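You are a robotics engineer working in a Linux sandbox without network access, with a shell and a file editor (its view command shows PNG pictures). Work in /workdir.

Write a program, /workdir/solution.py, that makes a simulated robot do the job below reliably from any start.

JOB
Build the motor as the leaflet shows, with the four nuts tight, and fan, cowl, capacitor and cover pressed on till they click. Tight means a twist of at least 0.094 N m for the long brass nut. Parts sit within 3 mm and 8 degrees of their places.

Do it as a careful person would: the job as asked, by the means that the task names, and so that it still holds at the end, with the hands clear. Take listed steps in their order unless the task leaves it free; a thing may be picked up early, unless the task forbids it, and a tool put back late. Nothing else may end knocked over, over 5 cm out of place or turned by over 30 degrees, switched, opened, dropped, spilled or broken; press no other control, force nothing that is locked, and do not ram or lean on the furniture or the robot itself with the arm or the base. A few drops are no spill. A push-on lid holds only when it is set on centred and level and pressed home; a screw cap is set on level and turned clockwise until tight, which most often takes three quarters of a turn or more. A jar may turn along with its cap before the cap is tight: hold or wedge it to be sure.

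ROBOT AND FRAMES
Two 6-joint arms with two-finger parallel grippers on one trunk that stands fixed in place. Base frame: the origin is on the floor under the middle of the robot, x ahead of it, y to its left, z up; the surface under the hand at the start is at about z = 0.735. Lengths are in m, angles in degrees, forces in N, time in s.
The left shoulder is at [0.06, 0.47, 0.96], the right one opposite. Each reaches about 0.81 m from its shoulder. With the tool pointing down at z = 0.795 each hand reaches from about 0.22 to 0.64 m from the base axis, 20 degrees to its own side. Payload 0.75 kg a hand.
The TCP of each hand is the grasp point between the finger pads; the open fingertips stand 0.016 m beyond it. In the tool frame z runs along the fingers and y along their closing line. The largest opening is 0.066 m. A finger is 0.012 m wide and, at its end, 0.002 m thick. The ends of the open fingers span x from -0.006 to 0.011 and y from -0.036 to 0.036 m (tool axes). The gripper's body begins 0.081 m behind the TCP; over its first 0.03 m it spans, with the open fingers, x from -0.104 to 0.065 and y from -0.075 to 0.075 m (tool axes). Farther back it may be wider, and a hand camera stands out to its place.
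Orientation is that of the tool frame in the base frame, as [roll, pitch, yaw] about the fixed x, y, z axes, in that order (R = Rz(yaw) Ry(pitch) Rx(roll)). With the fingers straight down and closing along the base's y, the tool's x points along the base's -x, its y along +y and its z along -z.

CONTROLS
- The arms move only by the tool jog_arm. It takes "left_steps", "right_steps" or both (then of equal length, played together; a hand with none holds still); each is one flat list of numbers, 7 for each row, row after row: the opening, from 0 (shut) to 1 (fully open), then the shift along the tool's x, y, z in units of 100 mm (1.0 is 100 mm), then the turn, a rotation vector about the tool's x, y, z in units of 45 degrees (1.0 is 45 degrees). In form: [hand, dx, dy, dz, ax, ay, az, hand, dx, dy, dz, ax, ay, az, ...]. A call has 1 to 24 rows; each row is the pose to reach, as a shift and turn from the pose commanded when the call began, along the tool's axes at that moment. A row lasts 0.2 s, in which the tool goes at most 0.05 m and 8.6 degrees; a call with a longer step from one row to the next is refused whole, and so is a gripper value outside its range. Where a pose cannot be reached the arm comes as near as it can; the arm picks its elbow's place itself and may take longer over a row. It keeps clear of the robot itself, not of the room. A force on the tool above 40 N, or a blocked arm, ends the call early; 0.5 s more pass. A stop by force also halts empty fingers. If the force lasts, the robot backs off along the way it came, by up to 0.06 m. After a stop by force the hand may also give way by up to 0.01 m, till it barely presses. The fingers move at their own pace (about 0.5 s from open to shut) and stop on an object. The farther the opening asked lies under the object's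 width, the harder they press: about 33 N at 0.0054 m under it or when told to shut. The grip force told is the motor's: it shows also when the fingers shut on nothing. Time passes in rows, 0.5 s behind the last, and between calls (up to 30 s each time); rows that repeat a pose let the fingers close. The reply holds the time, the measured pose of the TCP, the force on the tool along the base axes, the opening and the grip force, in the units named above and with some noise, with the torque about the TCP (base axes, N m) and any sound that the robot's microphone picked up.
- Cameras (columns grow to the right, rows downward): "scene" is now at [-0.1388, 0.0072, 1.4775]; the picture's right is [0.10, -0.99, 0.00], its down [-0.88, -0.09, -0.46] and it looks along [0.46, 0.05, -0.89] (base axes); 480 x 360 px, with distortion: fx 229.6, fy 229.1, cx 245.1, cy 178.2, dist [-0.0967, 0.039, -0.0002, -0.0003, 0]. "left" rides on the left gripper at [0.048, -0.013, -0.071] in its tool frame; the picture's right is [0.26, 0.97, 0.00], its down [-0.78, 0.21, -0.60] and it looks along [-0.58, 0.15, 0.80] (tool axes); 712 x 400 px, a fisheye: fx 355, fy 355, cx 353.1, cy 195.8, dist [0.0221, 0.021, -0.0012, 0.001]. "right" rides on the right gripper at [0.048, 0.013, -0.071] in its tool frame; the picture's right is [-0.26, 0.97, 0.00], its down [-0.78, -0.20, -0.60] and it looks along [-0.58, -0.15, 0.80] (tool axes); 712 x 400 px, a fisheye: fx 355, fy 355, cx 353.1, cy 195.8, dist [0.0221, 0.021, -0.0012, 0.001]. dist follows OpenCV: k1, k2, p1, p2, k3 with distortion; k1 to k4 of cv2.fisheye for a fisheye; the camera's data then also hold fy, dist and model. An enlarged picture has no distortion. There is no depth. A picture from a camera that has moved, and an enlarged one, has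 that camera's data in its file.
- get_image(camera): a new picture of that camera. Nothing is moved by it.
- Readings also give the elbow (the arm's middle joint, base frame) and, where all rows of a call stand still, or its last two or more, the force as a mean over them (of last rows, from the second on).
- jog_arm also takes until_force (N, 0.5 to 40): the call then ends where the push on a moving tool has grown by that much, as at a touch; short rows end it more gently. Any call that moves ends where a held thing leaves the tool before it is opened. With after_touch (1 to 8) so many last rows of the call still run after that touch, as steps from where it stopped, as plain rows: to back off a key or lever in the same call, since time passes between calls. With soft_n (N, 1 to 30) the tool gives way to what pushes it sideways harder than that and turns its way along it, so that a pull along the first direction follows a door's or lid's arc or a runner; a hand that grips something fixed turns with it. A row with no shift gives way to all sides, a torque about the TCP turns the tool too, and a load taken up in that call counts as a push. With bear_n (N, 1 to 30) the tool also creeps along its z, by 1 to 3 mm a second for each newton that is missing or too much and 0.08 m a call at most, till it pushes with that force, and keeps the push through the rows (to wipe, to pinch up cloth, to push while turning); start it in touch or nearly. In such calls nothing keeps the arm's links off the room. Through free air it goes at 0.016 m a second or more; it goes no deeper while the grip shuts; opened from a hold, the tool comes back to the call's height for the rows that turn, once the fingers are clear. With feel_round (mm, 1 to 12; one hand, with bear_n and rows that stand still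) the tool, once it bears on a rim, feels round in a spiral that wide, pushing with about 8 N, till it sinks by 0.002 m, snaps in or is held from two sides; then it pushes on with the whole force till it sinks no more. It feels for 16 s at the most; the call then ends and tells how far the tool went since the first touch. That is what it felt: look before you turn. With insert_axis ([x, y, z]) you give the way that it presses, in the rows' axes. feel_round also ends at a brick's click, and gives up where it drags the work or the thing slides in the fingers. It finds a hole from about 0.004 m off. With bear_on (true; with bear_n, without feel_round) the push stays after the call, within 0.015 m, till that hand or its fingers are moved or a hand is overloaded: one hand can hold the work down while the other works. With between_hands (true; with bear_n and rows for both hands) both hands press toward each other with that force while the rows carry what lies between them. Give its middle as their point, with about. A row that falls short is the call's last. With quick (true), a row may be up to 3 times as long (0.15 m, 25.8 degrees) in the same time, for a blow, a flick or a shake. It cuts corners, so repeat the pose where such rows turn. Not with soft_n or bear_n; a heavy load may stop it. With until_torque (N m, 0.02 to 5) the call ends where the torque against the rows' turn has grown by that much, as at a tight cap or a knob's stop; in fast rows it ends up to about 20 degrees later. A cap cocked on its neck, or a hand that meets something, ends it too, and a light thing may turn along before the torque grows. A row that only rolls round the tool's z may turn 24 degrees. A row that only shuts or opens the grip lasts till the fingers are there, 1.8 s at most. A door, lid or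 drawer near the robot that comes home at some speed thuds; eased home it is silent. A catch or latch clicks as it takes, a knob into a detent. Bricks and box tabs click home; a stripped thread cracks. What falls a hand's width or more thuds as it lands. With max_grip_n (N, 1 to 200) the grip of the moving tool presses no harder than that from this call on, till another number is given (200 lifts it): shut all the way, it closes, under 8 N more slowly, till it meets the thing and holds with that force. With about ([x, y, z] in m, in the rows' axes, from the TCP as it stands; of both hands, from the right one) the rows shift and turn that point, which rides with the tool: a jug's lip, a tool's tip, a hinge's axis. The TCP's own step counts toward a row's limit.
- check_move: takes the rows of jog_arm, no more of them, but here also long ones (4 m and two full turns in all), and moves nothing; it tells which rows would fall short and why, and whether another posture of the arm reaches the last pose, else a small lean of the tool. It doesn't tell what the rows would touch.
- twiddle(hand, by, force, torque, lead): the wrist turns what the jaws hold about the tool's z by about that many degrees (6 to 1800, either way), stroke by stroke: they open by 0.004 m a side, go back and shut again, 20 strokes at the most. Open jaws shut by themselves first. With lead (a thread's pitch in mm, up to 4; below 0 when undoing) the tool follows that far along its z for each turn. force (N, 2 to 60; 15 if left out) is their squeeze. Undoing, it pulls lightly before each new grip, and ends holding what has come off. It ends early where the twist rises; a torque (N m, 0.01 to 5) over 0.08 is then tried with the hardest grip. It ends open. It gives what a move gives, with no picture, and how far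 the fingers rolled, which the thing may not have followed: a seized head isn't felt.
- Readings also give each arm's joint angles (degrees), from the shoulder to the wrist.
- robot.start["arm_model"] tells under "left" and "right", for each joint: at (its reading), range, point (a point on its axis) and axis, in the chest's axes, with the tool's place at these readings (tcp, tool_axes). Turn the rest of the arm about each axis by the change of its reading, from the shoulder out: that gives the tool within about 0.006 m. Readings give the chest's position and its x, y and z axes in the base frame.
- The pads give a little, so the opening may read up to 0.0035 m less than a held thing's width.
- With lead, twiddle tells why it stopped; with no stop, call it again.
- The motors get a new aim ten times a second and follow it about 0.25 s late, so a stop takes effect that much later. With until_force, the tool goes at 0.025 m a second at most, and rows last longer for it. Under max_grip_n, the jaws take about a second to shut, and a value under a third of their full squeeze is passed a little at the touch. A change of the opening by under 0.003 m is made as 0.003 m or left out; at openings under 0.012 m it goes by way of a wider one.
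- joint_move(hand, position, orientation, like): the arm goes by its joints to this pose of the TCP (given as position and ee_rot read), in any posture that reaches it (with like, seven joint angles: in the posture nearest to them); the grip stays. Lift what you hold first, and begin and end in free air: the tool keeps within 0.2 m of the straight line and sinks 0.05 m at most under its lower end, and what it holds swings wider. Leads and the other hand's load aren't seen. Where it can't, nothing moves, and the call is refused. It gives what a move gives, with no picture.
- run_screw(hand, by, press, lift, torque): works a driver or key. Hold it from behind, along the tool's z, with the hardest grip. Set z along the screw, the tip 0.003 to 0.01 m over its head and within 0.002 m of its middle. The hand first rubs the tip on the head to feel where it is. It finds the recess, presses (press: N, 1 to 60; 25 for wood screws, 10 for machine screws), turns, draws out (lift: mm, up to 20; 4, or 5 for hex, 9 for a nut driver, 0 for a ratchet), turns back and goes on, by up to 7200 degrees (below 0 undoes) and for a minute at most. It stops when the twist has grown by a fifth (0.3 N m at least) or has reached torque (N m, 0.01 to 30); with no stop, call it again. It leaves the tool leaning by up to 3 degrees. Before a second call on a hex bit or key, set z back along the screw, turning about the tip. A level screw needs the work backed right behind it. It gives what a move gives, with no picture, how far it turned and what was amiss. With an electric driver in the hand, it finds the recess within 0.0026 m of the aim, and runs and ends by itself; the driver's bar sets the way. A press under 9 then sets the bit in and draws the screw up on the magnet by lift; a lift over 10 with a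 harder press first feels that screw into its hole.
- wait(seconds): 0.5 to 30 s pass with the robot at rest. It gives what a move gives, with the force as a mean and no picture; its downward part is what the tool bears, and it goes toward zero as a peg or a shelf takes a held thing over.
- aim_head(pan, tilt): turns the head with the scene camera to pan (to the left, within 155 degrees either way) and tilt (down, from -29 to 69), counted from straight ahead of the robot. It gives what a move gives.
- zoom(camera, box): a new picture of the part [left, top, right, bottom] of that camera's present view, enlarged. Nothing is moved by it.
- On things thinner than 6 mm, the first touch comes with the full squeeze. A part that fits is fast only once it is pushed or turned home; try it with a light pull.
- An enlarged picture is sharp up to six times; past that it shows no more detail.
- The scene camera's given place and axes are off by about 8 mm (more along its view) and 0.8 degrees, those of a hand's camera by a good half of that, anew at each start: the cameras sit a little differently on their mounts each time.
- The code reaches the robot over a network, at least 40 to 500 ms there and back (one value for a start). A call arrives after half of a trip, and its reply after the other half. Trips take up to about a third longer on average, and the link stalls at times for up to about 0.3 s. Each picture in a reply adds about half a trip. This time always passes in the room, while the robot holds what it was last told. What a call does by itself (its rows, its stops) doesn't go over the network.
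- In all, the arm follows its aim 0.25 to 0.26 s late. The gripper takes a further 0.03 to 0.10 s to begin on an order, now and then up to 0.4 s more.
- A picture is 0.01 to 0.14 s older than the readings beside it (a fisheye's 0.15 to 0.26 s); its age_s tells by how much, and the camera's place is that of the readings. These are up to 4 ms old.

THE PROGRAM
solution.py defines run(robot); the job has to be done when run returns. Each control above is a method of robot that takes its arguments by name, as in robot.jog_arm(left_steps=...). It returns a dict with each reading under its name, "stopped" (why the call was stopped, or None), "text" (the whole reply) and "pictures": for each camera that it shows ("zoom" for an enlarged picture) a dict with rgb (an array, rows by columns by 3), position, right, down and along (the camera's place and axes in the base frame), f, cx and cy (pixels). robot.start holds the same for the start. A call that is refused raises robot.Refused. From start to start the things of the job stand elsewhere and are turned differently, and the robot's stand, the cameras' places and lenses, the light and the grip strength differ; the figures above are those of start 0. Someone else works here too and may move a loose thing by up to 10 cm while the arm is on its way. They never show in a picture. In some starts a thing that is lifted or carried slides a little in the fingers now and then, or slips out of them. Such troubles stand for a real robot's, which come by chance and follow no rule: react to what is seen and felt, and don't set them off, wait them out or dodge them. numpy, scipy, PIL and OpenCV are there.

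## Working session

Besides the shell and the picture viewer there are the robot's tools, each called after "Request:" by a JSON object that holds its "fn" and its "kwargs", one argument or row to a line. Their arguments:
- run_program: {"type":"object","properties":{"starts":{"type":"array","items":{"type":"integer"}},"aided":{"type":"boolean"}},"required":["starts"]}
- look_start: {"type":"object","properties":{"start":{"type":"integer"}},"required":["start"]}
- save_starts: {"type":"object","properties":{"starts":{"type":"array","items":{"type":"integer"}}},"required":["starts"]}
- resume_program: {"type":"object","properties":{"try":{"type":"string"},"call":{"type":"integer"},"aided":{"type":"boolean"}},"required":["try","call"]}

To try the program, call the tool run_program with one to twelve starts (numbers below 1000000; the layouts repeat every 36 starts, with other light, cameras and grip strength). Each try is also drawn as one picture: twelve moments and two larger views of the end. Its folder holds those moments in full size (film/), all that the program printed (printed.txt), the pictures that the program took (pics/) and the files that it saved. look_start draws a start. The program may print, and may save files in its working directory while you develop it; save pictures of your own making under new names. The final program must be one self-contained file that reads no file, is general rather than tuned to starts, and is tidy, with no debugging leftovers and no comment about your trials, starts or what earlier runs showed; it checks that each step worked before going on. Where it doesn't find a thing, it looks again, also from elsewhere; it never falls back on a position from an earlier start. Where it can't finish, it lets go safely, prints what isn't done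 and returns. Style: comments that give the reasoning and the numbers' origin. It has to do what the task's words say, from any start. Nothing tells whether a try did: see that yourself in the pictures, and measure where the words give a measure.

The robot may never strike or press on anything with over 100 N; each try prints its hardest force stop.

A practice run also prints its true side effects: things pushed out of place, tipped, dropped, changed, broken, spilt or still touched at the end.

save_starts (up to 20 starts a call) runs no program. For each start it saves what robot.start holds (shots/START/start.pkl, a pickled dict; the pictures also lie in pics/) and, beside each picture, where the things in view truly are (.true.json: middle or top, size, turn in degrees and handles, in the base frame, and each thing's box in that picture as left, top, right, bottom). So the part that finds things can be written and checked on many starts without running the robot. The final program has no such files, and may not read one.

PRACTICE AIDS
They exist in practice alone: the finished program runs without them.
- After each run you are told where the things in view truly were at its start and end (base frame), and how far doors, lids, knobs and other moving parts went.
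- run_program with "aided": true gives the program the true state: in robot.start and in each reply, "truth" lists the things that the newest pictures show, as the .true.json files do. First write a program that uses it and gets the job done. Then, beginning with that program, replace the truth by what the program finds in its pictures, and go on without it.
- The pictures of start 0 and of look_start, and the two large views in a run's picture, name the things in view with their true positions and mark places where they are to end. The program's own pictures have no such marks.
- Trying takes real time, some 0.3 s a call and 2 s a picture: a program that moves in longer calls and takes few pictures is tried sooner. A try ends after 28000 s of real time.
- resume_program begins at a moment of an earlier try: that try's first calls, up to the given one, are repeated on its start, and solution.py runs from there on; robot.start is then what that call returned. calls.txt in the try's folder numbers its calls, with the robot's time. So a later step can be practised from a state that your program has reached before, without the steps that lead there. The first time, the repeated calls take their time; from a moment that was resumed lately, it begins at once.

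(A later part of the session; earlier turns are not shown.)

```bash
                if max(agree, better - 0.06) > 0.5:
                    view.camera = inverse(crept if better - 0.06 > agree else X) @ view.camera
            view.blockers += self.bench.solids([part])
        return views

    def measure(self, part, views, doubt, guesses):
        """The pose that fits views best, of those near the guesses, and the share of the part's edges that agree.

        Parallel edges can mimic each other, so the pose that was expected gets the benefit of a small doubt.
        """
        kind, items = part.kind, [(view, part.kind.shape) for view in views]
        fits = [fit(items, T, doubt_for(kind, T, doubt), FINE) for T in guesses]
        T, agree = max(fits, key=lambda found: found[1] - min(0.06, 20 * departure(kind, found[0], part.pose)))
        print("   measure %.2f" % agree, d6(difference(T, part.pose)), "at", apply(inverse(self.bench.base), T[:3, 3]) / MM, "tilt %.1f" % (tilt_of(T) / DEG))  # DEV
        self.link.robot.note("measure", cameras=[v.camera for v in views], kind=kind.name, T=T, agree=agree)  # DEV
        return T, agree
E
cat > src/m9_a_fit.py <<'E'
# ---------------------------------------------------------------- taking parts up and putting them in

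HOVER = 28 * MM  # how far above its work a hand waits and looks


class Fitter(Workshop):
    """Takes parts up and puts them in. A hand's `plan` tells how it holds its load and where that is to go."""

    def inspect(self, plan):
        """Look at the part to be taken, if there is room from just where the hand will go in."""
        arm, part = plan.arm, plan.part
        T = backed(part.pose @ plan.grasp.twist @ plan.grasp.tool, LOOK_FROM)
        roomy = not plan.from_above and self.bench.room(apply(T, hand_points(arm.JAWS))) > 8 * MM
        q = arm.posture(T) if roomy else viewpoint(self.bench, arm, part)
        if q is None:
            raise Trouble(f"the {arm.side} hand cannot look at the {part.kind.name}")
        self.park(self.other(arm))
        self.shape_hand(arm, arm.JAWS)
        self.move(arm, q)
        self.locate(arm, part)

    def grip(self, plan, T, way):
        """Close the hand on a part, with the tool at T, coming from the direction `way`."""
        arm, part, grasp = plan.arm, plan.part, plan.grasp
        arm.close_in(T, grasp.pad, way, 1.1 * MM, depth_counts=1)
        if 0 < grasp.height < 1 * MM:  # for a thin ring on the tray, the fingertips have to be right down
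            arm.bear(grasp.pad, 2)
        arm.set_jaws(0, max_grip_n=part.kind.squeeze)
        print("   grip", d6(difference(inverse(T) @ arm.tool, np.eye(4))), "width %.1f force %.1f" % (arm.width / MM, arm.reading("finger_force")))  # DEV
        if abs(arm.width - grasp.width) > 4 * MM:
            raise Trouble(f"the fingers missed the {part.kind.name}")
        slip = inverse(arm.tool) @ T
        slip[1, 3] -= apply(slip, grasp.pad)[1]  # the jaws centre it between them
        arm.load, arm.plan, arm.held, arm.gripped = part, plan, slip @ inverse(grasp.tool), arm.width

    def take(self, plan):
        arm, grasp = plan.arm, plan.grasp
        T = plan.part.pose @ grasp.twist @ grasp.tool
        way = UP if plan.from_above else -T[:3, 2]
        self.park(self.other(arm))
        self.shape_hand(arm, grasp.wide)
        if np.linalg.norm(apply(arm.tool, grasp.pad) - apply(T, grasp.pad) - 40 * MM * way) > 15 * MM or arm.tool[:3, 1] @ T[:3, 1] < 0.98:
            self.move(arm, arm.posture(shifted(T, 30 * MM * way)))
        self.grip(plan, T, way)
        T = arm.tool
        if plan.drag.any():
            arm.glide(shifted(T, 12 * MM * UP), 6 * MM)
            arm.glide(shifted(T, plan.drag + 15 * MM * UP), 10 * MM)
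        arm.glide(shifted(T, plan.drag + 30 * MM * UP), 6 * MM, hold=1)

    def sight_load(self, plan, at_motor=True):
        """Measure how the load sits in the fingers; returns how far that is from what was thought."""
        arm, part, kind = plan.arm, plan.part, plan.part.kind
        expected = part.pose = arm.tool @ arm.held
        views, doubt = self.views_of(part, self.eyes if at_motor else [arm], at_motor), spread(1.5, 1.5, 2, 2)
        slid = [seek(view, kind.shape, [expected], 7 * MM, 0.6 * MM, level=False)[0] for view in views]
        T, agree = self.measure(part, views, doubt, [expected] + slid)
        if agree < 0.6:  # it may have swung about the line between the pads
            pad = arm.tool @ pose(plan.grasp.pad)
            swung = [pad @ pose(R=rot_y(a * DEG)) @ inverse(pad) @ expected for a in range(-45, 46, 5)]
            T, agree = self.measure(part, views, doubt, [T] + [seek(view, kind.shape, swung, 10 * MM, 0.6 * MM, level=False)[0] for view in views])
        # The jaws cannot tell a thing as thin as a fan's blade from nothing.
        if arm.gripped < 2 * MM and agree < (0.45 if arm.width < 0.4 * MM else 0.25):
            arm.lose_load()
        if agree > 0.35:
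            part.pose, arm.held = T, inverse(arm.tool) @ T
        plan.grasp = copy.copy(plan.grasp)
        plan.grasp.tool = inverse(arm.held)
        return departure(kind, part.pose, expected)

    def plan_load(self, arm, goal, afresh=False):
        """Where to take the load, as it truly sits in the fingers: where it was to go if possible, else to a free spot."""
        old, part = arm.plan, arm.load
        moved = self.sight_load(old, at_motor=False)

        def plan_to(target):
            return plan_placing(self.bench, arm, part, old.grasp, target)

        plan = Plan(np.inf) if afresh else plan_to(old.goal) or (old if moved < 3 * MM else Plan(np.inf))
        for onward in (goal if goal and goal.kind is part.kind else None, None):
            plan = plan or plan_via_spot(self.bench, self.arms, part, onward, plan_to)
        if not plan:  # it is set down as it hangs
            at = min(free_spots(self.bench, part, [arm]), key=lambda at: np.linalg.norm(at - part.middle[:2]), default=part.middle[:2])
            plan = Plan(0, part, Spot(part.kind, at, lies(part.pose), None), arm, old.grasp, part.pose[:3, :3])
        arm.plan = plan
        return plan

    def fetch(self, goal, afresh):
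        """Get a part for a goal into a hand in such a way that it can be put there; returns the plan for that.

        With `afresh`, a part that is already held is set down and taken anew.
        """
        seen = []
        for _ in range(16):
            for arm in self.arms:
                if arm.load:
                    plan = self.plan_load(arm, goal, afresh)
                    print("  carry", describe(plan))  # DEV
                    if plan.goal is goal:
                        return plan
                    self.set_aside(plan)
                    seen = []
            parts, afresh = self.bench.loose(goal.kind), False
            if not parts:
                raise Trouble(f"no {goal.kind.name} is to be seen")
            plan = (plan_job(self.bench, self.arms, [part for part, _ in seen[-1:] if part in parts], goal)
                    or plan_job(self.bench, self.arms, parts, goal))
            if not plan:
                self.inspect_all(parts, seen)
                continue
            print("  plan t=%.0f" % self.link.readings["time_s"], describe(plan))  # DEV
            if (plan.part, plan.arm) in seen:
                self.take(plan)
            else:
                self.inspect(plan)
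                seen.append((plan.part, plan.arm))
        raise Trouble(f"the {goal.kind.name} cannot be taken the right way")

    def inspect_all(self, parts, seen):
        """Look closely at parts for which there seems to be no grasp, as that may be due to a badly known pose."""
        unseen = [part for part in parts if all(part is not other for other, _ in seen)]
        for part in unseen:
            arm = self.by_reach(part.middle)[0]
            self.inspect(Plan(0, part, arm=arm, grasp=Tamp(part.kind, 0, 0), from_above=True))
            seen.append((part, arm))
        if not unseen:
            raise Trouble(f"no hand can get at the {parts[0].kind.name}")

    def height(self, plan):
        """The height of the part's foot, going by the hand."""
        return (apply(plan.arm.tool, plan.grasp.pad) - apply(plan.tool(0), plan.grasp.pad))[2]

    def sink(self, plan, T, floor):
        """Go straight down from T, where a fine approach has ended, till the part's foot is at the height `floor` or
        the hand is held up; returns whether it got there."""
        arm = plan.arm
        top = now = self.height(plan)
        gone, free = 0.0, arm.borne
        while now - floor > 0.6 * MM:
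            # The arm gives about 1 mm for 1.7 N, so 6 mm at a time cannot build up much force unnoticed.
            step = np.clip(now - floor + 0.5 * MM, 2 * MM, 6 * MM)
            arm.run_along(T, -UP, np.linspace(gone, gone + step, 4) / MM)
            gone, before, now = gone + step, now, self.height(plan)
            print("    sink", apply(inverse(self.bench.base) @ arm.tool @ inverse(plan.grasp.tool), np.zeros(3)) / MM, "short %.1f" % ((gone - top + now) / MM), arm.reading("contact_force"))  # DEV
            free = min(free, arm.borne)
            if before - now > 0.6 * step:
                top = now + gone
            elif gone - (top - now) > (3 if arm.borne > free + 4 else 6.5) * MM:
                return False
        return True

    def let_go(self, plan):
        arm = plan.arm
        arm.load = None
        arm.set_jaws(plan.grasp.loose)
        self.link.call("wait", seconds=0.5)
        arm.glide(shifted(arm.tool, 25 * MM * UP), 6 * MM, hold=1)

    def set_aside(self, plan):
        arm, spot = plan.arm, plan.goal
        self.park(self.other(arm))
        self.move(arm, arm.posture(plan.tool(spot.clear)))
        self.sight_load(plan, at_motor=False)
        T = plan.tool(4 * MM)
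        arm.close_in(T, plan.grasp.pad, within=3 * MM)
        self.sink(plan, T, -2 * MM)
        arm.bear(plan.grasp.pad, 0)
        plan.part.pose = spot.rest(plan.R)
        self.let_go(plan)

    def bring(self, plan, z, sweep=0.0):
        """Take the hand to a little above where it has its part at the height z, and the other hand's camera to watch."""
        arm, part, goal = plan.arm, plan.part, plan.goal
        q = arm.posture(plan.tool(max(goal.clear, z + HOVER)))
        if self.meets_other(arm, q) or self.meets_other(arm, arm.posture(plan.tool(z, sweep))):
            self.park(self.other(arm))
        self.move(arm, q)
        self.track_motor(arm)
        if goal.clear > z + HOVER + 8 * MM:
            arm.glide(plan.tool(z + HOVER), 8 * MM)
        if arm.load:
            part.pose = goal.pose(z, plan.R)
        self.watch(arm, part, [plan.tool(z), plan.tool(z, sweep), plan.tool(goal.home, sweep / 2), plan.tool(z + 2 * HOVER)])

    def lean_of(self, goal):
        """How far the top of the part at a goal stands beside its place."""
        if goal is None or self.gap(goal) is None:
            return np.zeros(3)
        return (apply(goal.part.pose, goal.kind.height * UP) - goal.pose(0)[:3, 3]) * [1, 1, 0]

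    def lower(self, plan):
        """Lower the load into its place, as far as it goes without force."""
        arm, part, goal = plan.arm, plan.part, plan.goal
        # If it is held up again and again, the aim is tried a little to each side.
        nudges = [np.array([x, y, 0]) * MM for x, y in ((0, 0), (0, 0), (1, 0), (-1, 0), (0, 1), (0, -1))]
        attitude, slid = plan.tool(0)[:3, :3], self.sight_load(plan)
        aim = self.lean_of(goal.onto)
        for attempt in range(9):
            if slid > 4 * MM or np.linalg.norm(rot_vector(plan.tool(0)[:3, :3] @ attitude.T)) > 6 * DEG:
                raise Trouble(f"the {part.kind.name} has shifted in the fingers")
            T = shifted(plan.tool(max(goal.entry + 2.5 * MM, goal.release)), aim + nudges[0])
            arm.close_in(T, arm.held[:3, 3])
            slid = self.sight_load(plan)
            if np.linalg.norm((part.pose[:3, 3] - goal.pose(0)[:3, 3] - aim - nudges[0])[:2]) > goal.within + 0.15 * attempt * MM:
                continue
            down = self.sink(plan, T, goal.release)
            if self.height(plan) < goal.caught or down:
                if goal.release == goal.home or not down:
                    arm.bear(plan.grasp.pad, 0)
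                return
            arm.glide(plan.tool(goal.entry + HOVER), 6 * MM)
            nudges, slid, aim = nudges[1:] + nudges[:1], self.sight_load(plan), self.lean_of(goal.onto)
        raise Trouble(f"the {part.kind.name} does not go in")

    def insert(self, plan):
        part, goal = plan.part, plan.goal
        self.bring(plan, goal.entry)
        self.link.clicked = False
        try:
            self.lower(plan)
        except Trouble as trouble:
            if plan.arm.load:
                raise
            print(trouble)  # right over its place, so it may well have fallen in
        part.pose = goal.pose(np.clip(self.height(plan), goal.home, max(goal.entry, goal.release)), plan.R)
        goal.part, goal.plan, part.fitted = part, plan, True
        self.let_go(plan)

    def gap(self, goal):
        """How far the part that has been let go at a goal stands above its place; None if it is not seen there."""
        part, kind, before = goal.part, goal.kind, goal.part.pose
        if not self.eyes:
            self.gather_round(part)
        R, top = rot_z(yaw_of(inverse(goal.site) @ before)), max(before[2, 3], goal.home) + 3 * MM
        guesses = [goal.pose(z, R @ rot_z(spin)) for z in np.linspace(goal.home, top, 2 + int((top - goal.home) / (2.5 * MM)))
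                   for spin in (turns(kind, 2.5 * MM) if kind in (NUT, FAN) else [0])]
        part.pose = goal.pose((before[2, 3] + goal.home) / 2)
        views = self.views_of(part, self.eyes)
        part.pose = goal.pose(before[2, 3] if kind is NUT else goal.home)
        T, agree = self.measure(part, views, spread(0.6, 2, 3, 8), guesses)
        there = agree > 0.48 and np.linalg.norm((T - goal.pose(0))[:2, 3]) < 3.5 * MM and T[2, 3] > goal.home - 1.5 * MM
        part.pose = T if there else before
        return T[2, 3] - goal.home + kind.radius * max(0, tilt_of(T) - 2 * DEG) if there else None

    def reach_for(self, goal, grasp_at, sweep=0.0):
        """Bring an empty hand to above the part that stands at a goal; returns the plan."""
        z = max(goal.part.pose[2, 3], goal.home)
        for heights in ([z, goal.home], [z]):
            plans = [plan_touch(self.bench, [arm], goal, grasp_at, heights, sweep) for arm in self.arms]
            plan = min(plans, key=lambda plan: plan.cost - 0.5 * (plan.arm in self.eyes[:1]))
            if plan:
                print("  touch t=%.0f" % self.link.readings["time_s"], describe(plan))  # DEV
                self.shape_hand(plan.arm, plan.grasp.loose)
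                self.bring(plan, z, sweep)
                return plan
        raise Trouble(f"no hand can get at the {goal.kind.name} on the motor")

    def tamp(self, goal, width, most):
        """Press on a part's top with the fingertips, harder and harder, up to `most` newtons or a click."""
        plan = self.reach_for(goal, lambda lean: Tamp(goal.kind, lean, width))
        arm, pad, force = plan.arm, plan.grasp.pad, 6.0
        T = plan.tool(max(goal.part.pose[2, 3], goal.home) + 3.5 * MM)
        arm.close_in(T, pad, within=0.9 * MM)
        self.sink(plan, T, goal.home - 1 * MM)
        for _ in range(9):
            arm.bear(pad, force)
            print("    press %.0f" % force, (apply(arm.tool, pad) - apply(plan.tool(goal.home), pad)) / MM, arm.reading("contact_force"))  # DEV
            astray = self.height(plan) < goal.home - 3 * MM or np.linalg.norm((apply(arm.tool, pad) - apply(T, pad))[:2]) > 5 * MM
            if self.link.clicked or astray or arm.borne > most - 1.5:
                break
            force = min(force + np.clip(most - arm.borne, 2, 6), most + 5)
        arm.bear(pad, 0)
        arm.glide(shifted(arm.tool, 25 * MM * UP), 6 * MM, hold=1)
        self.shape_hand(arm, max(width, 30 * MM))

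    def strayed(self, goal):
        """Does a part that is not seen at its goal turn up somewhere on the bench?"""
        part, missing = goal.part, self.bench.missing(goal.kind)
        self.bench.parts.remove(part)
        try:
            self.survey()
        finally:
            if self.bench.missing(goal.kind) > missing:
                self.bench.parts.append(part)
            else:
                goal.part = None
        return goal.part is None

    def seat(self, goal):
        """See to it that the part which has been let go at a goal is home."""
        # Push fits go home under 24 N at most, and the force reading is off by some newtons; the others only slide.
        presses = list(zip(itertools.cycle(goal.tamps), (31, 35) if goal.clicks else (12, 20)))
        while not (goal.clicks and self.link.clicked):
            gap = self.gap(goal)
            if not goal.clicks and gap is not None and gap < goal.slack:
                break
            if presses:
                width, force = presses.pop(0)
                self.tamp(goal, width * MM, force)
            elif gap is None and self.strayed(goal):
                raise Trouble(f"the {goal.kind.name} has not stayed in its place")
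            elif goal.clicks or (gap or 0) > 2.6 * MM:
                goal.stuck = True
                raise Trouble(f"the {goal.kind.name} is stuck short of its place")
            else:
                break
        for done in filter(None, (goal, goal.onto)):
            z = done.part.pose[2, 3] if done.kind is NUT else done.home
            done.part.pose = done.pose(z, done.plan.R if done.fold else rot_z(yaw_of(inverse(done.site) @ done.part.pose)))

    def extract(self, goal):
        """Take a stuck part out again, the way that it went in."""
        plan, part = goal.plan, goal.part
        arm, z, goal.stuck = plan.arm, part.pose[2, 3], False
        self.shape_hand(arm, plan.grasp.loose)
        self.bring(plan, z)
        self.grip(plan, plan.tool(z), UP)
        arm.load, free = None, arm.borne
        arm.glide(shifted(arm.tool, 6 * MM * UP), 2 * MM)
        if free - arm.borne > part.kind.weight + 8:
            arm.bear(plan.grasp.pad, 0)
            raise Trouble(f"the {goal.kind.name} does not come out with a light pull")
        arm.load, goal.part, part.fitted = part, None, False
        arm.glide(plan.tool(goal.entry + HOVER), 4 * MM)

    def recover(self, thorough):
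        """Get the hands clear after a mishap, and look at the bench again."""
        for arm in self.arms:
            if not arm.load and arm.opening == 0:
                arm.set_jaws(arm.width + 6 * MM)
                self.link.call("wait", seconds=0.5)
            self.withdraw(arm, self.bulk(arm))
        if thorough or not any(arm.load for arm in self.arms):
            self.survey()

    def persist(self, work):
        """Do a piece of work, and after each mishap again."""
        for attempt in range(8):
            try:
                if attempt:
                    self.recover(thorough=attempt % 2 == 0)
                return work(attempt)
            except Trouble as trouble:
                print(f"{trouble}; trying again")
                last = trouble
        raise last

    def put_in(self, goal, attempt):
        if goal.stuck:
            self.extract(goal)
        if goal.part is None:
            self.insert(self.fetch(goal, afresh=attempt % 3 == 2))
        self.seat(goal)

    def stand_down(self):
        """Set down what is held, and draw both hands back."""
        for arm in self.arms:
            if arm.load:
                self.set_aside(self.plan_load(arm, None, afresh=True))
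        for arm in self.eyes[::-1] + self.arms:
            self.park(arm)
E
cat > src/m9_b_job.py <<'E'
# ---------------------------------------------------------------- the nuts

FLAT = 60 * DEG
LEAD = 1 * MM / 6  # what a nut sinks for each flat: the M6 thread has a pitch of 1 mm


class Mechanic(Fitter):
    """Also runs the nuts down, a flat at a time: over the motor a hand has to lean, so its wrist cannot spin them."""

    def stroke(self, plan, z, steps):
        """Take a new grip on the nut, with the hand set for the height z, and turn it on; returns whether it resisted.

        A nut that resists wedges the jaws apart. For that its corners need the grip force (about 33 N) times a flat's
        length (7.45 mm): some 0.25 N m, well over the 0.094 N m that are asked for. The turn is made in several
        `steps`, so that it stops there: once past the corners, the jaws would twist the nut back.
        """
        arm = plan.arm
        path = [arm.posture(plan.tool(z, turn)) for turn in np.linspace(0, FLAT, 9)]
        back = arm.aims_for(path[:plan.turned][::-1] or path[:1], path[plan.turned])
        aims = [arm.aim] + back + back[-1:] * 2
        arm.drive(aims, [plan.grasp.loose / arm.JAWS] * (len(aims) - 1) + [0], max_grip_n=NUT.squeeze)
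        narrowest, plan.turned = arm.width, 0
        if not 10 * MM < narrowest < 16 * MM:
            raise Trouble("the fingers missed the nut")
        widths = [narrowest]  # DEV
        for aims in np.array_split(arm.aims_for(path[1:], path[0]), steps):
            arm.drive(aims)
            plan.turned += len(aims)
            widths.append(arm.width)  # DEV
            if arm.width > narrowest + 0.45 * MM:
                break
            narrowest = min(narrowest, arm.width)
        print("    stroke z %.1f" % (z / MM), np.array(widths) / MM, (apply(arm.tool, plan.grasp.pad) - apply(plan.tool(z), plan.grasp.pad)) / MM, arm.reading("contact_force"), arm.reading("ft_torque"))  # DEV
        return arm.width > narrowest + 0.45 * MM

    def nut_height(self, goal, expected):
        """The height of a nut's foot as the cameras see it, or else as expected."""
        goal.part.pose = goal.pose(expected, rot_z(yaw_of(inverse(goal.site) @ goal.part.pose)))
        return expected if self.gap(goal) is None else goal.part.pose[2, 3]

    def run_down(self, goal, snug=False):
        """Turn a nut till it is tight, or if only `snug` till it is nearly down; returns how many strokes that took."""
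        def wrench(lean):
            grasp = Grasp(NUT, 0, lean, 12.9 * MM, 0, NUT.grip)
            grasp.loose = grasp.width + 8 * MM  # the corners pass with 3 mm to spare on each side
            return grasp

        plan = self.reach_for(goal, wrench, FLAT)
        z, strokes, stalled = self.nut_height(goal, goal.part.pose[2, 3]), 0, 0
        plan.turned = 0
        plan.arm.close_in(plan.tool(z), plan.grasp.pad, within=0.8 * MM)
        tight = False
        while not tight and not (snug and z < goal.home + 0.75 * MM):
            near = z < goal.home + 1.1 * MM and not snug
            count = 8 if near else int(np.clip(round((z - goal.home - (0.6 if snug else 0.9) * MM) / LEAD), 1, 12))
            start = z
            for _ in range(count):
                # The hand stays a little lower than the nut, so that it bears on the thread.
                tight = self.stroke(plan, z - (2 if stalled else 0.5) * MM, 4 if near or stalled else 1)
                strokes, z = strokes + 1, max(z - LEAD, goal.home)
                if tight:
                    break
            seen = self.nut_height(goal, z)
            stalled = stalled + 1 if near or seen > z + 0.6 * (start - z) + 0.3 * MM else 0
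            z = seen if stalled else (z + seen) / 2
            goal.part.pose[2, 3] = z
            if z > goal.home + 2.6 * MM and (stalled > 1 or stalled and tight):
                goal.stuck = True
                raise Trouble("a nut does not run down its rod")
            tight &= z < goal.home + 2.6 * MM
            if stalled > 3 and not tight:
                raise Trouble("a nut does not get tight")
        self.let_go(plan)
        return strokes

    def screw_on(self, goal, attempt, snug=False):
        if goal.stuck or goal.part is None or attempt:
            self.put_in(goal, attempt)
        return self.run_down(goal, snug)

    def fit_nuts(self, goals):
        """Fit the four nuts, crosswise.

        A nut that is tightened alone tips the end shield over the stator's rim. So the first one waits just above its
        washer till the opposite one is tight. Then all are gone over, till four in a row no longer turn.
        """
        first, opposite, *others = goals
        self.persist(lambda attempt: self.screw_on(first, attempt, snug=True))
        firm = 0
        for goal in [opposite, first, *others] + [opposite, first, *others] * 3:
            strokes = self.persist(lambda attempt: self.screw_on(goal, attempt))
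            print("nut done in", strokes, "strokes t=%.0f" % self.link.readings["time_s"])  # DEV
            firm = firm + 1 if strokes <= 1 else 1
            if firm == 4:
                return
        raise Trouble("the nuts keep working loose")


# ---------------------------------------------------------------- the job

def leaflet(site):
    """The leaflet's steps after the base, each as its name and its goals. The heights follow from the parts' sizes."""
    rods = [rectangle(ROD, ROD, 0)[k][:2] for k in (0, 2, 1, 3)]
    rotor = Goal(site, ROTOR, (0, 0), 147, 59, 17.3, 17.3, caught=45, slack=2.5, tamps=[0])
    return [
        ("wave spring", [Goal(site, SPRING, (0, 0), 147, 53, 56.5, 41.9, slack=3, tamps=[17])]),
        ("lower bearing", [Goal(site, BEARING, (0, 0), 147, 51.2, 48, 43.3, tamps=[15])]),
        ("stator", [Goal(site, STATOR, (0, 0), 147, 46.75, 41.65, 41.65, slack=2.2, tamps=[55])]),
        ("rotor", [rotor]),
        ("upper bearing", [Goal(site, BEARING, (0, 0), 172, 144, 103.3, 103.3, tamps=[15], onto=rotor)]),
        ("top end shield", [Goal(site, SHIELD, (0, 0), 165, 135, 103.6, 103.6, caught=124, fold=4, tamps=[30])]),
        # A held washer catches in the thread, but one that falls onto the rod's tip centres itself.
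        ("washers", [Goal(site, WASHER, rod, 160, 131.9, 135.5, 119.5, within=0.6, slack=2, tamps=[8.5]) for rod in rods]),
        ("nuts", [Goal(site, NUT, rod, 160, 131.9, 127.6, 121.65, slack=8, tamps=[0]) for rod in rods]),
        ("slinger ring", [Goal(site, SLINGER, (0, 0), 172, 143.5, 127.4, 127.4, slack=1.5, tamps=[12.5])]),
        ("fan", [Goal(site, FAN, (0, 0), 172, 143.5, 138, 133.2, caught=142, tamps=[0], clicks=True)]),
        ("cowl", [Goal(site, COWL, (0, 0), 172, 147, 121, 119.65, tamps=[20, 55], clicks=True)]),
        ("cover", [Goal(site, COVER, BOX, 64, 34, 33, 27.6, fold=2, tamps=[20], clicks=True)]),
        ("capacitor", [Goal(site, CAPACITOR, CUP, 58, 27.85, 13, 7.8, tamps=[8], clicks=True)])]


def run(robot):
    try:
        mechanic = Mechanic(robot)
    except Trouble as trouble:
        print(f"Nothing is done: {trouble}.")
        return
    steps = leaflet(mechanic.bench.base)
    try:
        mechanic.persist(lambda attempt: attempt or mechanic.survey())
        while steps:
            goals = steps[0][1]
            if goals[0].kind is NUT:
                mechanic.fit_nuts(goals)
            else:
                for goal in goals:
                    mechanic.persist(lambda attempt: mechanic.put_in(goal, attempt))
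            steps.pop(0)
    except Trouble as trouble:
        print(f"Not done: {', '.join(name for name, _ in steps)} ({trouble}).")
    try:
        mechanic.recover_hands()
        mechanic.stand_down()
    except Trouble as trouble:
        print(f"The hands are not clear: {trouble}.")
E
python3 - <<'E'
from ed import *
M8='/workdir/src/m8_look.py'; MA='/workdir/src/m9_a_fit.py'; MB='/workdir/src/m9_b_job.py'
open('ed.py','a').write("M8='/workdir/src/m8_look.py'; MA='/workdir/src/m9_a_fit.py'; MB='/workdir/src/m9_b_job.py'\n")
sub(M3,'''def finger_solids(width):
    shape, h = Shape(), width / 2
''','''def hand_solids(width):
    """What of a hand can hide things: the rail, the housing beside it and the fingers."""
    shape, h = Shape().prism(rectangle(28, 75, 0), -111, -81).prism(rectangle(38, 24, 0, (-66, 0)), -135, -84), width / 2
''')
sub(M4,'finger_solids','hand_solids',0)
sub(M4,'''        self.load, self.held, self.gripped = None, None, 0.0  # the part in the fingers, its pose in the tool frame, its width
''','''        self.load, self.plan = None, None  # the part in the fingers, and what is to be done with it
        self.held, self.gripped = None, 0.0  # its pose in the tool frame, and the jaws' width on it
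''')
sub(M6,'''def refine(view, kind, T, reaches):
    """Fit a resting part to one view: only a leaning one may change its tilt and height."""
    if leans(T):
        doubt = spread(4, 3, 6, 8)
    else:
        doubt = spread(4, 0.3, 0.4, 8)
    if not kind.fold and tilt_of(T) < 60 * DEG:
        doubt[5] = 1e-4
    return fit([(view, kind.shape)], T, doubt, reaches)
''','''def doubt_for(kind, T, doubt):
    """A round part's turn about its own axis cannot be seen, so a fit has to leave it alone."""
    return doubt if kind.fold or lies(T) else np.r_[doubt[:5], 1e-4]


def refine(view, kind, T, reaches):
    """Fit a resting part to one view: only a leaning one may change its tilt and height."""
    return fit([(view, kind.shape)], T, doubt_for(kind, T, spread(4, 3, 6, 8) if leans(T) else spread(4, 0.3, 0.4, 8)), reaches)
''')
between(M5,'    `caught`: once below this','    def pose(self, z, R','''    `within`: how well it has to be aimed. `caught`: once below this it cannot go astray. `slack`: how far above home
    it may stay. `fold`: the symmetry of the fit, as for a Kind. `tamps`: the openings with which fingertips can press
    on the part. `clicks`: it is a push fit. `onto`: the goal of a part that it goes over, and that may lean.
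    """

    def __init__(self, site, kind, at, clear, entry, release, home, within=0.9, caught=None, slack=1.2, fold=0, tamps=(),
                 clicks=False, onto=None):
        self.site, self.kind, self.at, self.fold = site, kind, np.array(at) * MM, fold
        self.clear, self.entry, self.release, self.home = clear * MM, entry * MM, release * MM, home * MM
        self.within, self.caught, self.slack = within * MM, (caught or max(entry - 2.5, release + 2)) * MM, slack * MM
        self.tamps, self.clicks, self.onto = tamps, clicks, onto
        self.part, self.plan, self.stuck = None, None, False  # the part that has been let go here, and how

''')
sub(M5,'''        self.from_above, self.drag = from_above, drag
''','''        self.from_above, self.drag = from_above, drag
        self.turned = 0  # how many rows of a stroke the hand has turned a nut
''')
sub(MB,"        plan.turned = 0\n        plan.arm.close_in","        plan.arm.close_in")
sub(MA,'''    def recover(self, thorough):
        """Get the hands clear after a mishap, and look at the bench again."""
        for arm in self.arms:
            if not arm.load and arm.opening == 0:
                arm.set_jaws(arm.width + 6 * MM)
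                self.link.call("wait", seconds=0.5)
            self.withdraw(arm, self.bulk(arm))
        if thorough or not any(arm.load for arm in self.arms):
            self.survey()

    def persist(self, work):
        """Do a piece of work, and after each mishap again."""
        for attempt in range(8):
            try:
                if attempt:
                    self.recover(thorough=attempt % 2 == 0)
''','''    def free_hands(self):
        for arm in self.arms:
            if not arm.load and arm.opening == 0:
                arm.set_jaws(arm.width + 6 * MM)
                self.link.call("wait", seconds=0.5)
            self.withdraw(arm, self.bulk(arm))

    def persist(self, work):
        """Do a piece of work; after a mishap get the hands clear, look at the bench and try again."""
        for attempt in range(8):
            try:
                if attempt:
                    self.free_hands()
                    if attempt % 2 == 0 or not any(arm.load for arm in self.arms):
                        self.survey()
''')
sub(MA,'''        """Set down what is held, and draw both hands back."""
''','''        """Set down what is held, and draw both hands back."""
        self.free_hands()
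''')
sub(MB,"        mechanic.recover_hands()\n","")
open('devlog.py','a').write('''
def describe(pl):
    T=pl.tool(0)
    return (f"{pl.part.kind.name} {pl.arm.side} lean {pl.grasp.lean/DEG:.0f} head {np.degrees(np.arctan2(-T[0,1],T[1,1])):.0f} cost {pl.cost:.1f}"+(f" drag {pl.drag/MM}" if pl.drag is not None and pl.drag.any() else '')
            +' above'*pl.from_above+(f" -> spot {pl.goal.at/MM} lying {pl.goal.lying} tilt {tilt_of(pl.R)/DEG:.0f}" if isinstance(pl.goal,Spot) else '')+(' ahead %.1f'%(pl.grasp.style[2]/MM) if pl.grasp.style[2] else ''))
''')
sub('dev.py','finger_solids','hand_solids',0)
E
python3 build.py; python3 -m pyflakes solution.py 2>&1 | head; ls tmp/lay*
```

```text
2486 lines
python3.13: No module named pyflakes
tmp/lay0.pkl
tmp/lay10.pkl
tmp/lay11.pkl
tmp/lay12.pkl
tmp/lay13.pkl
tmp/lay2.pkl
tmp/lay3.pkl
tmp/lay4.pkl
tmp/lay5.pkl
tmp/lay6.pkl
tmp/lay8.pkl
tmp/lay9.pkl
```

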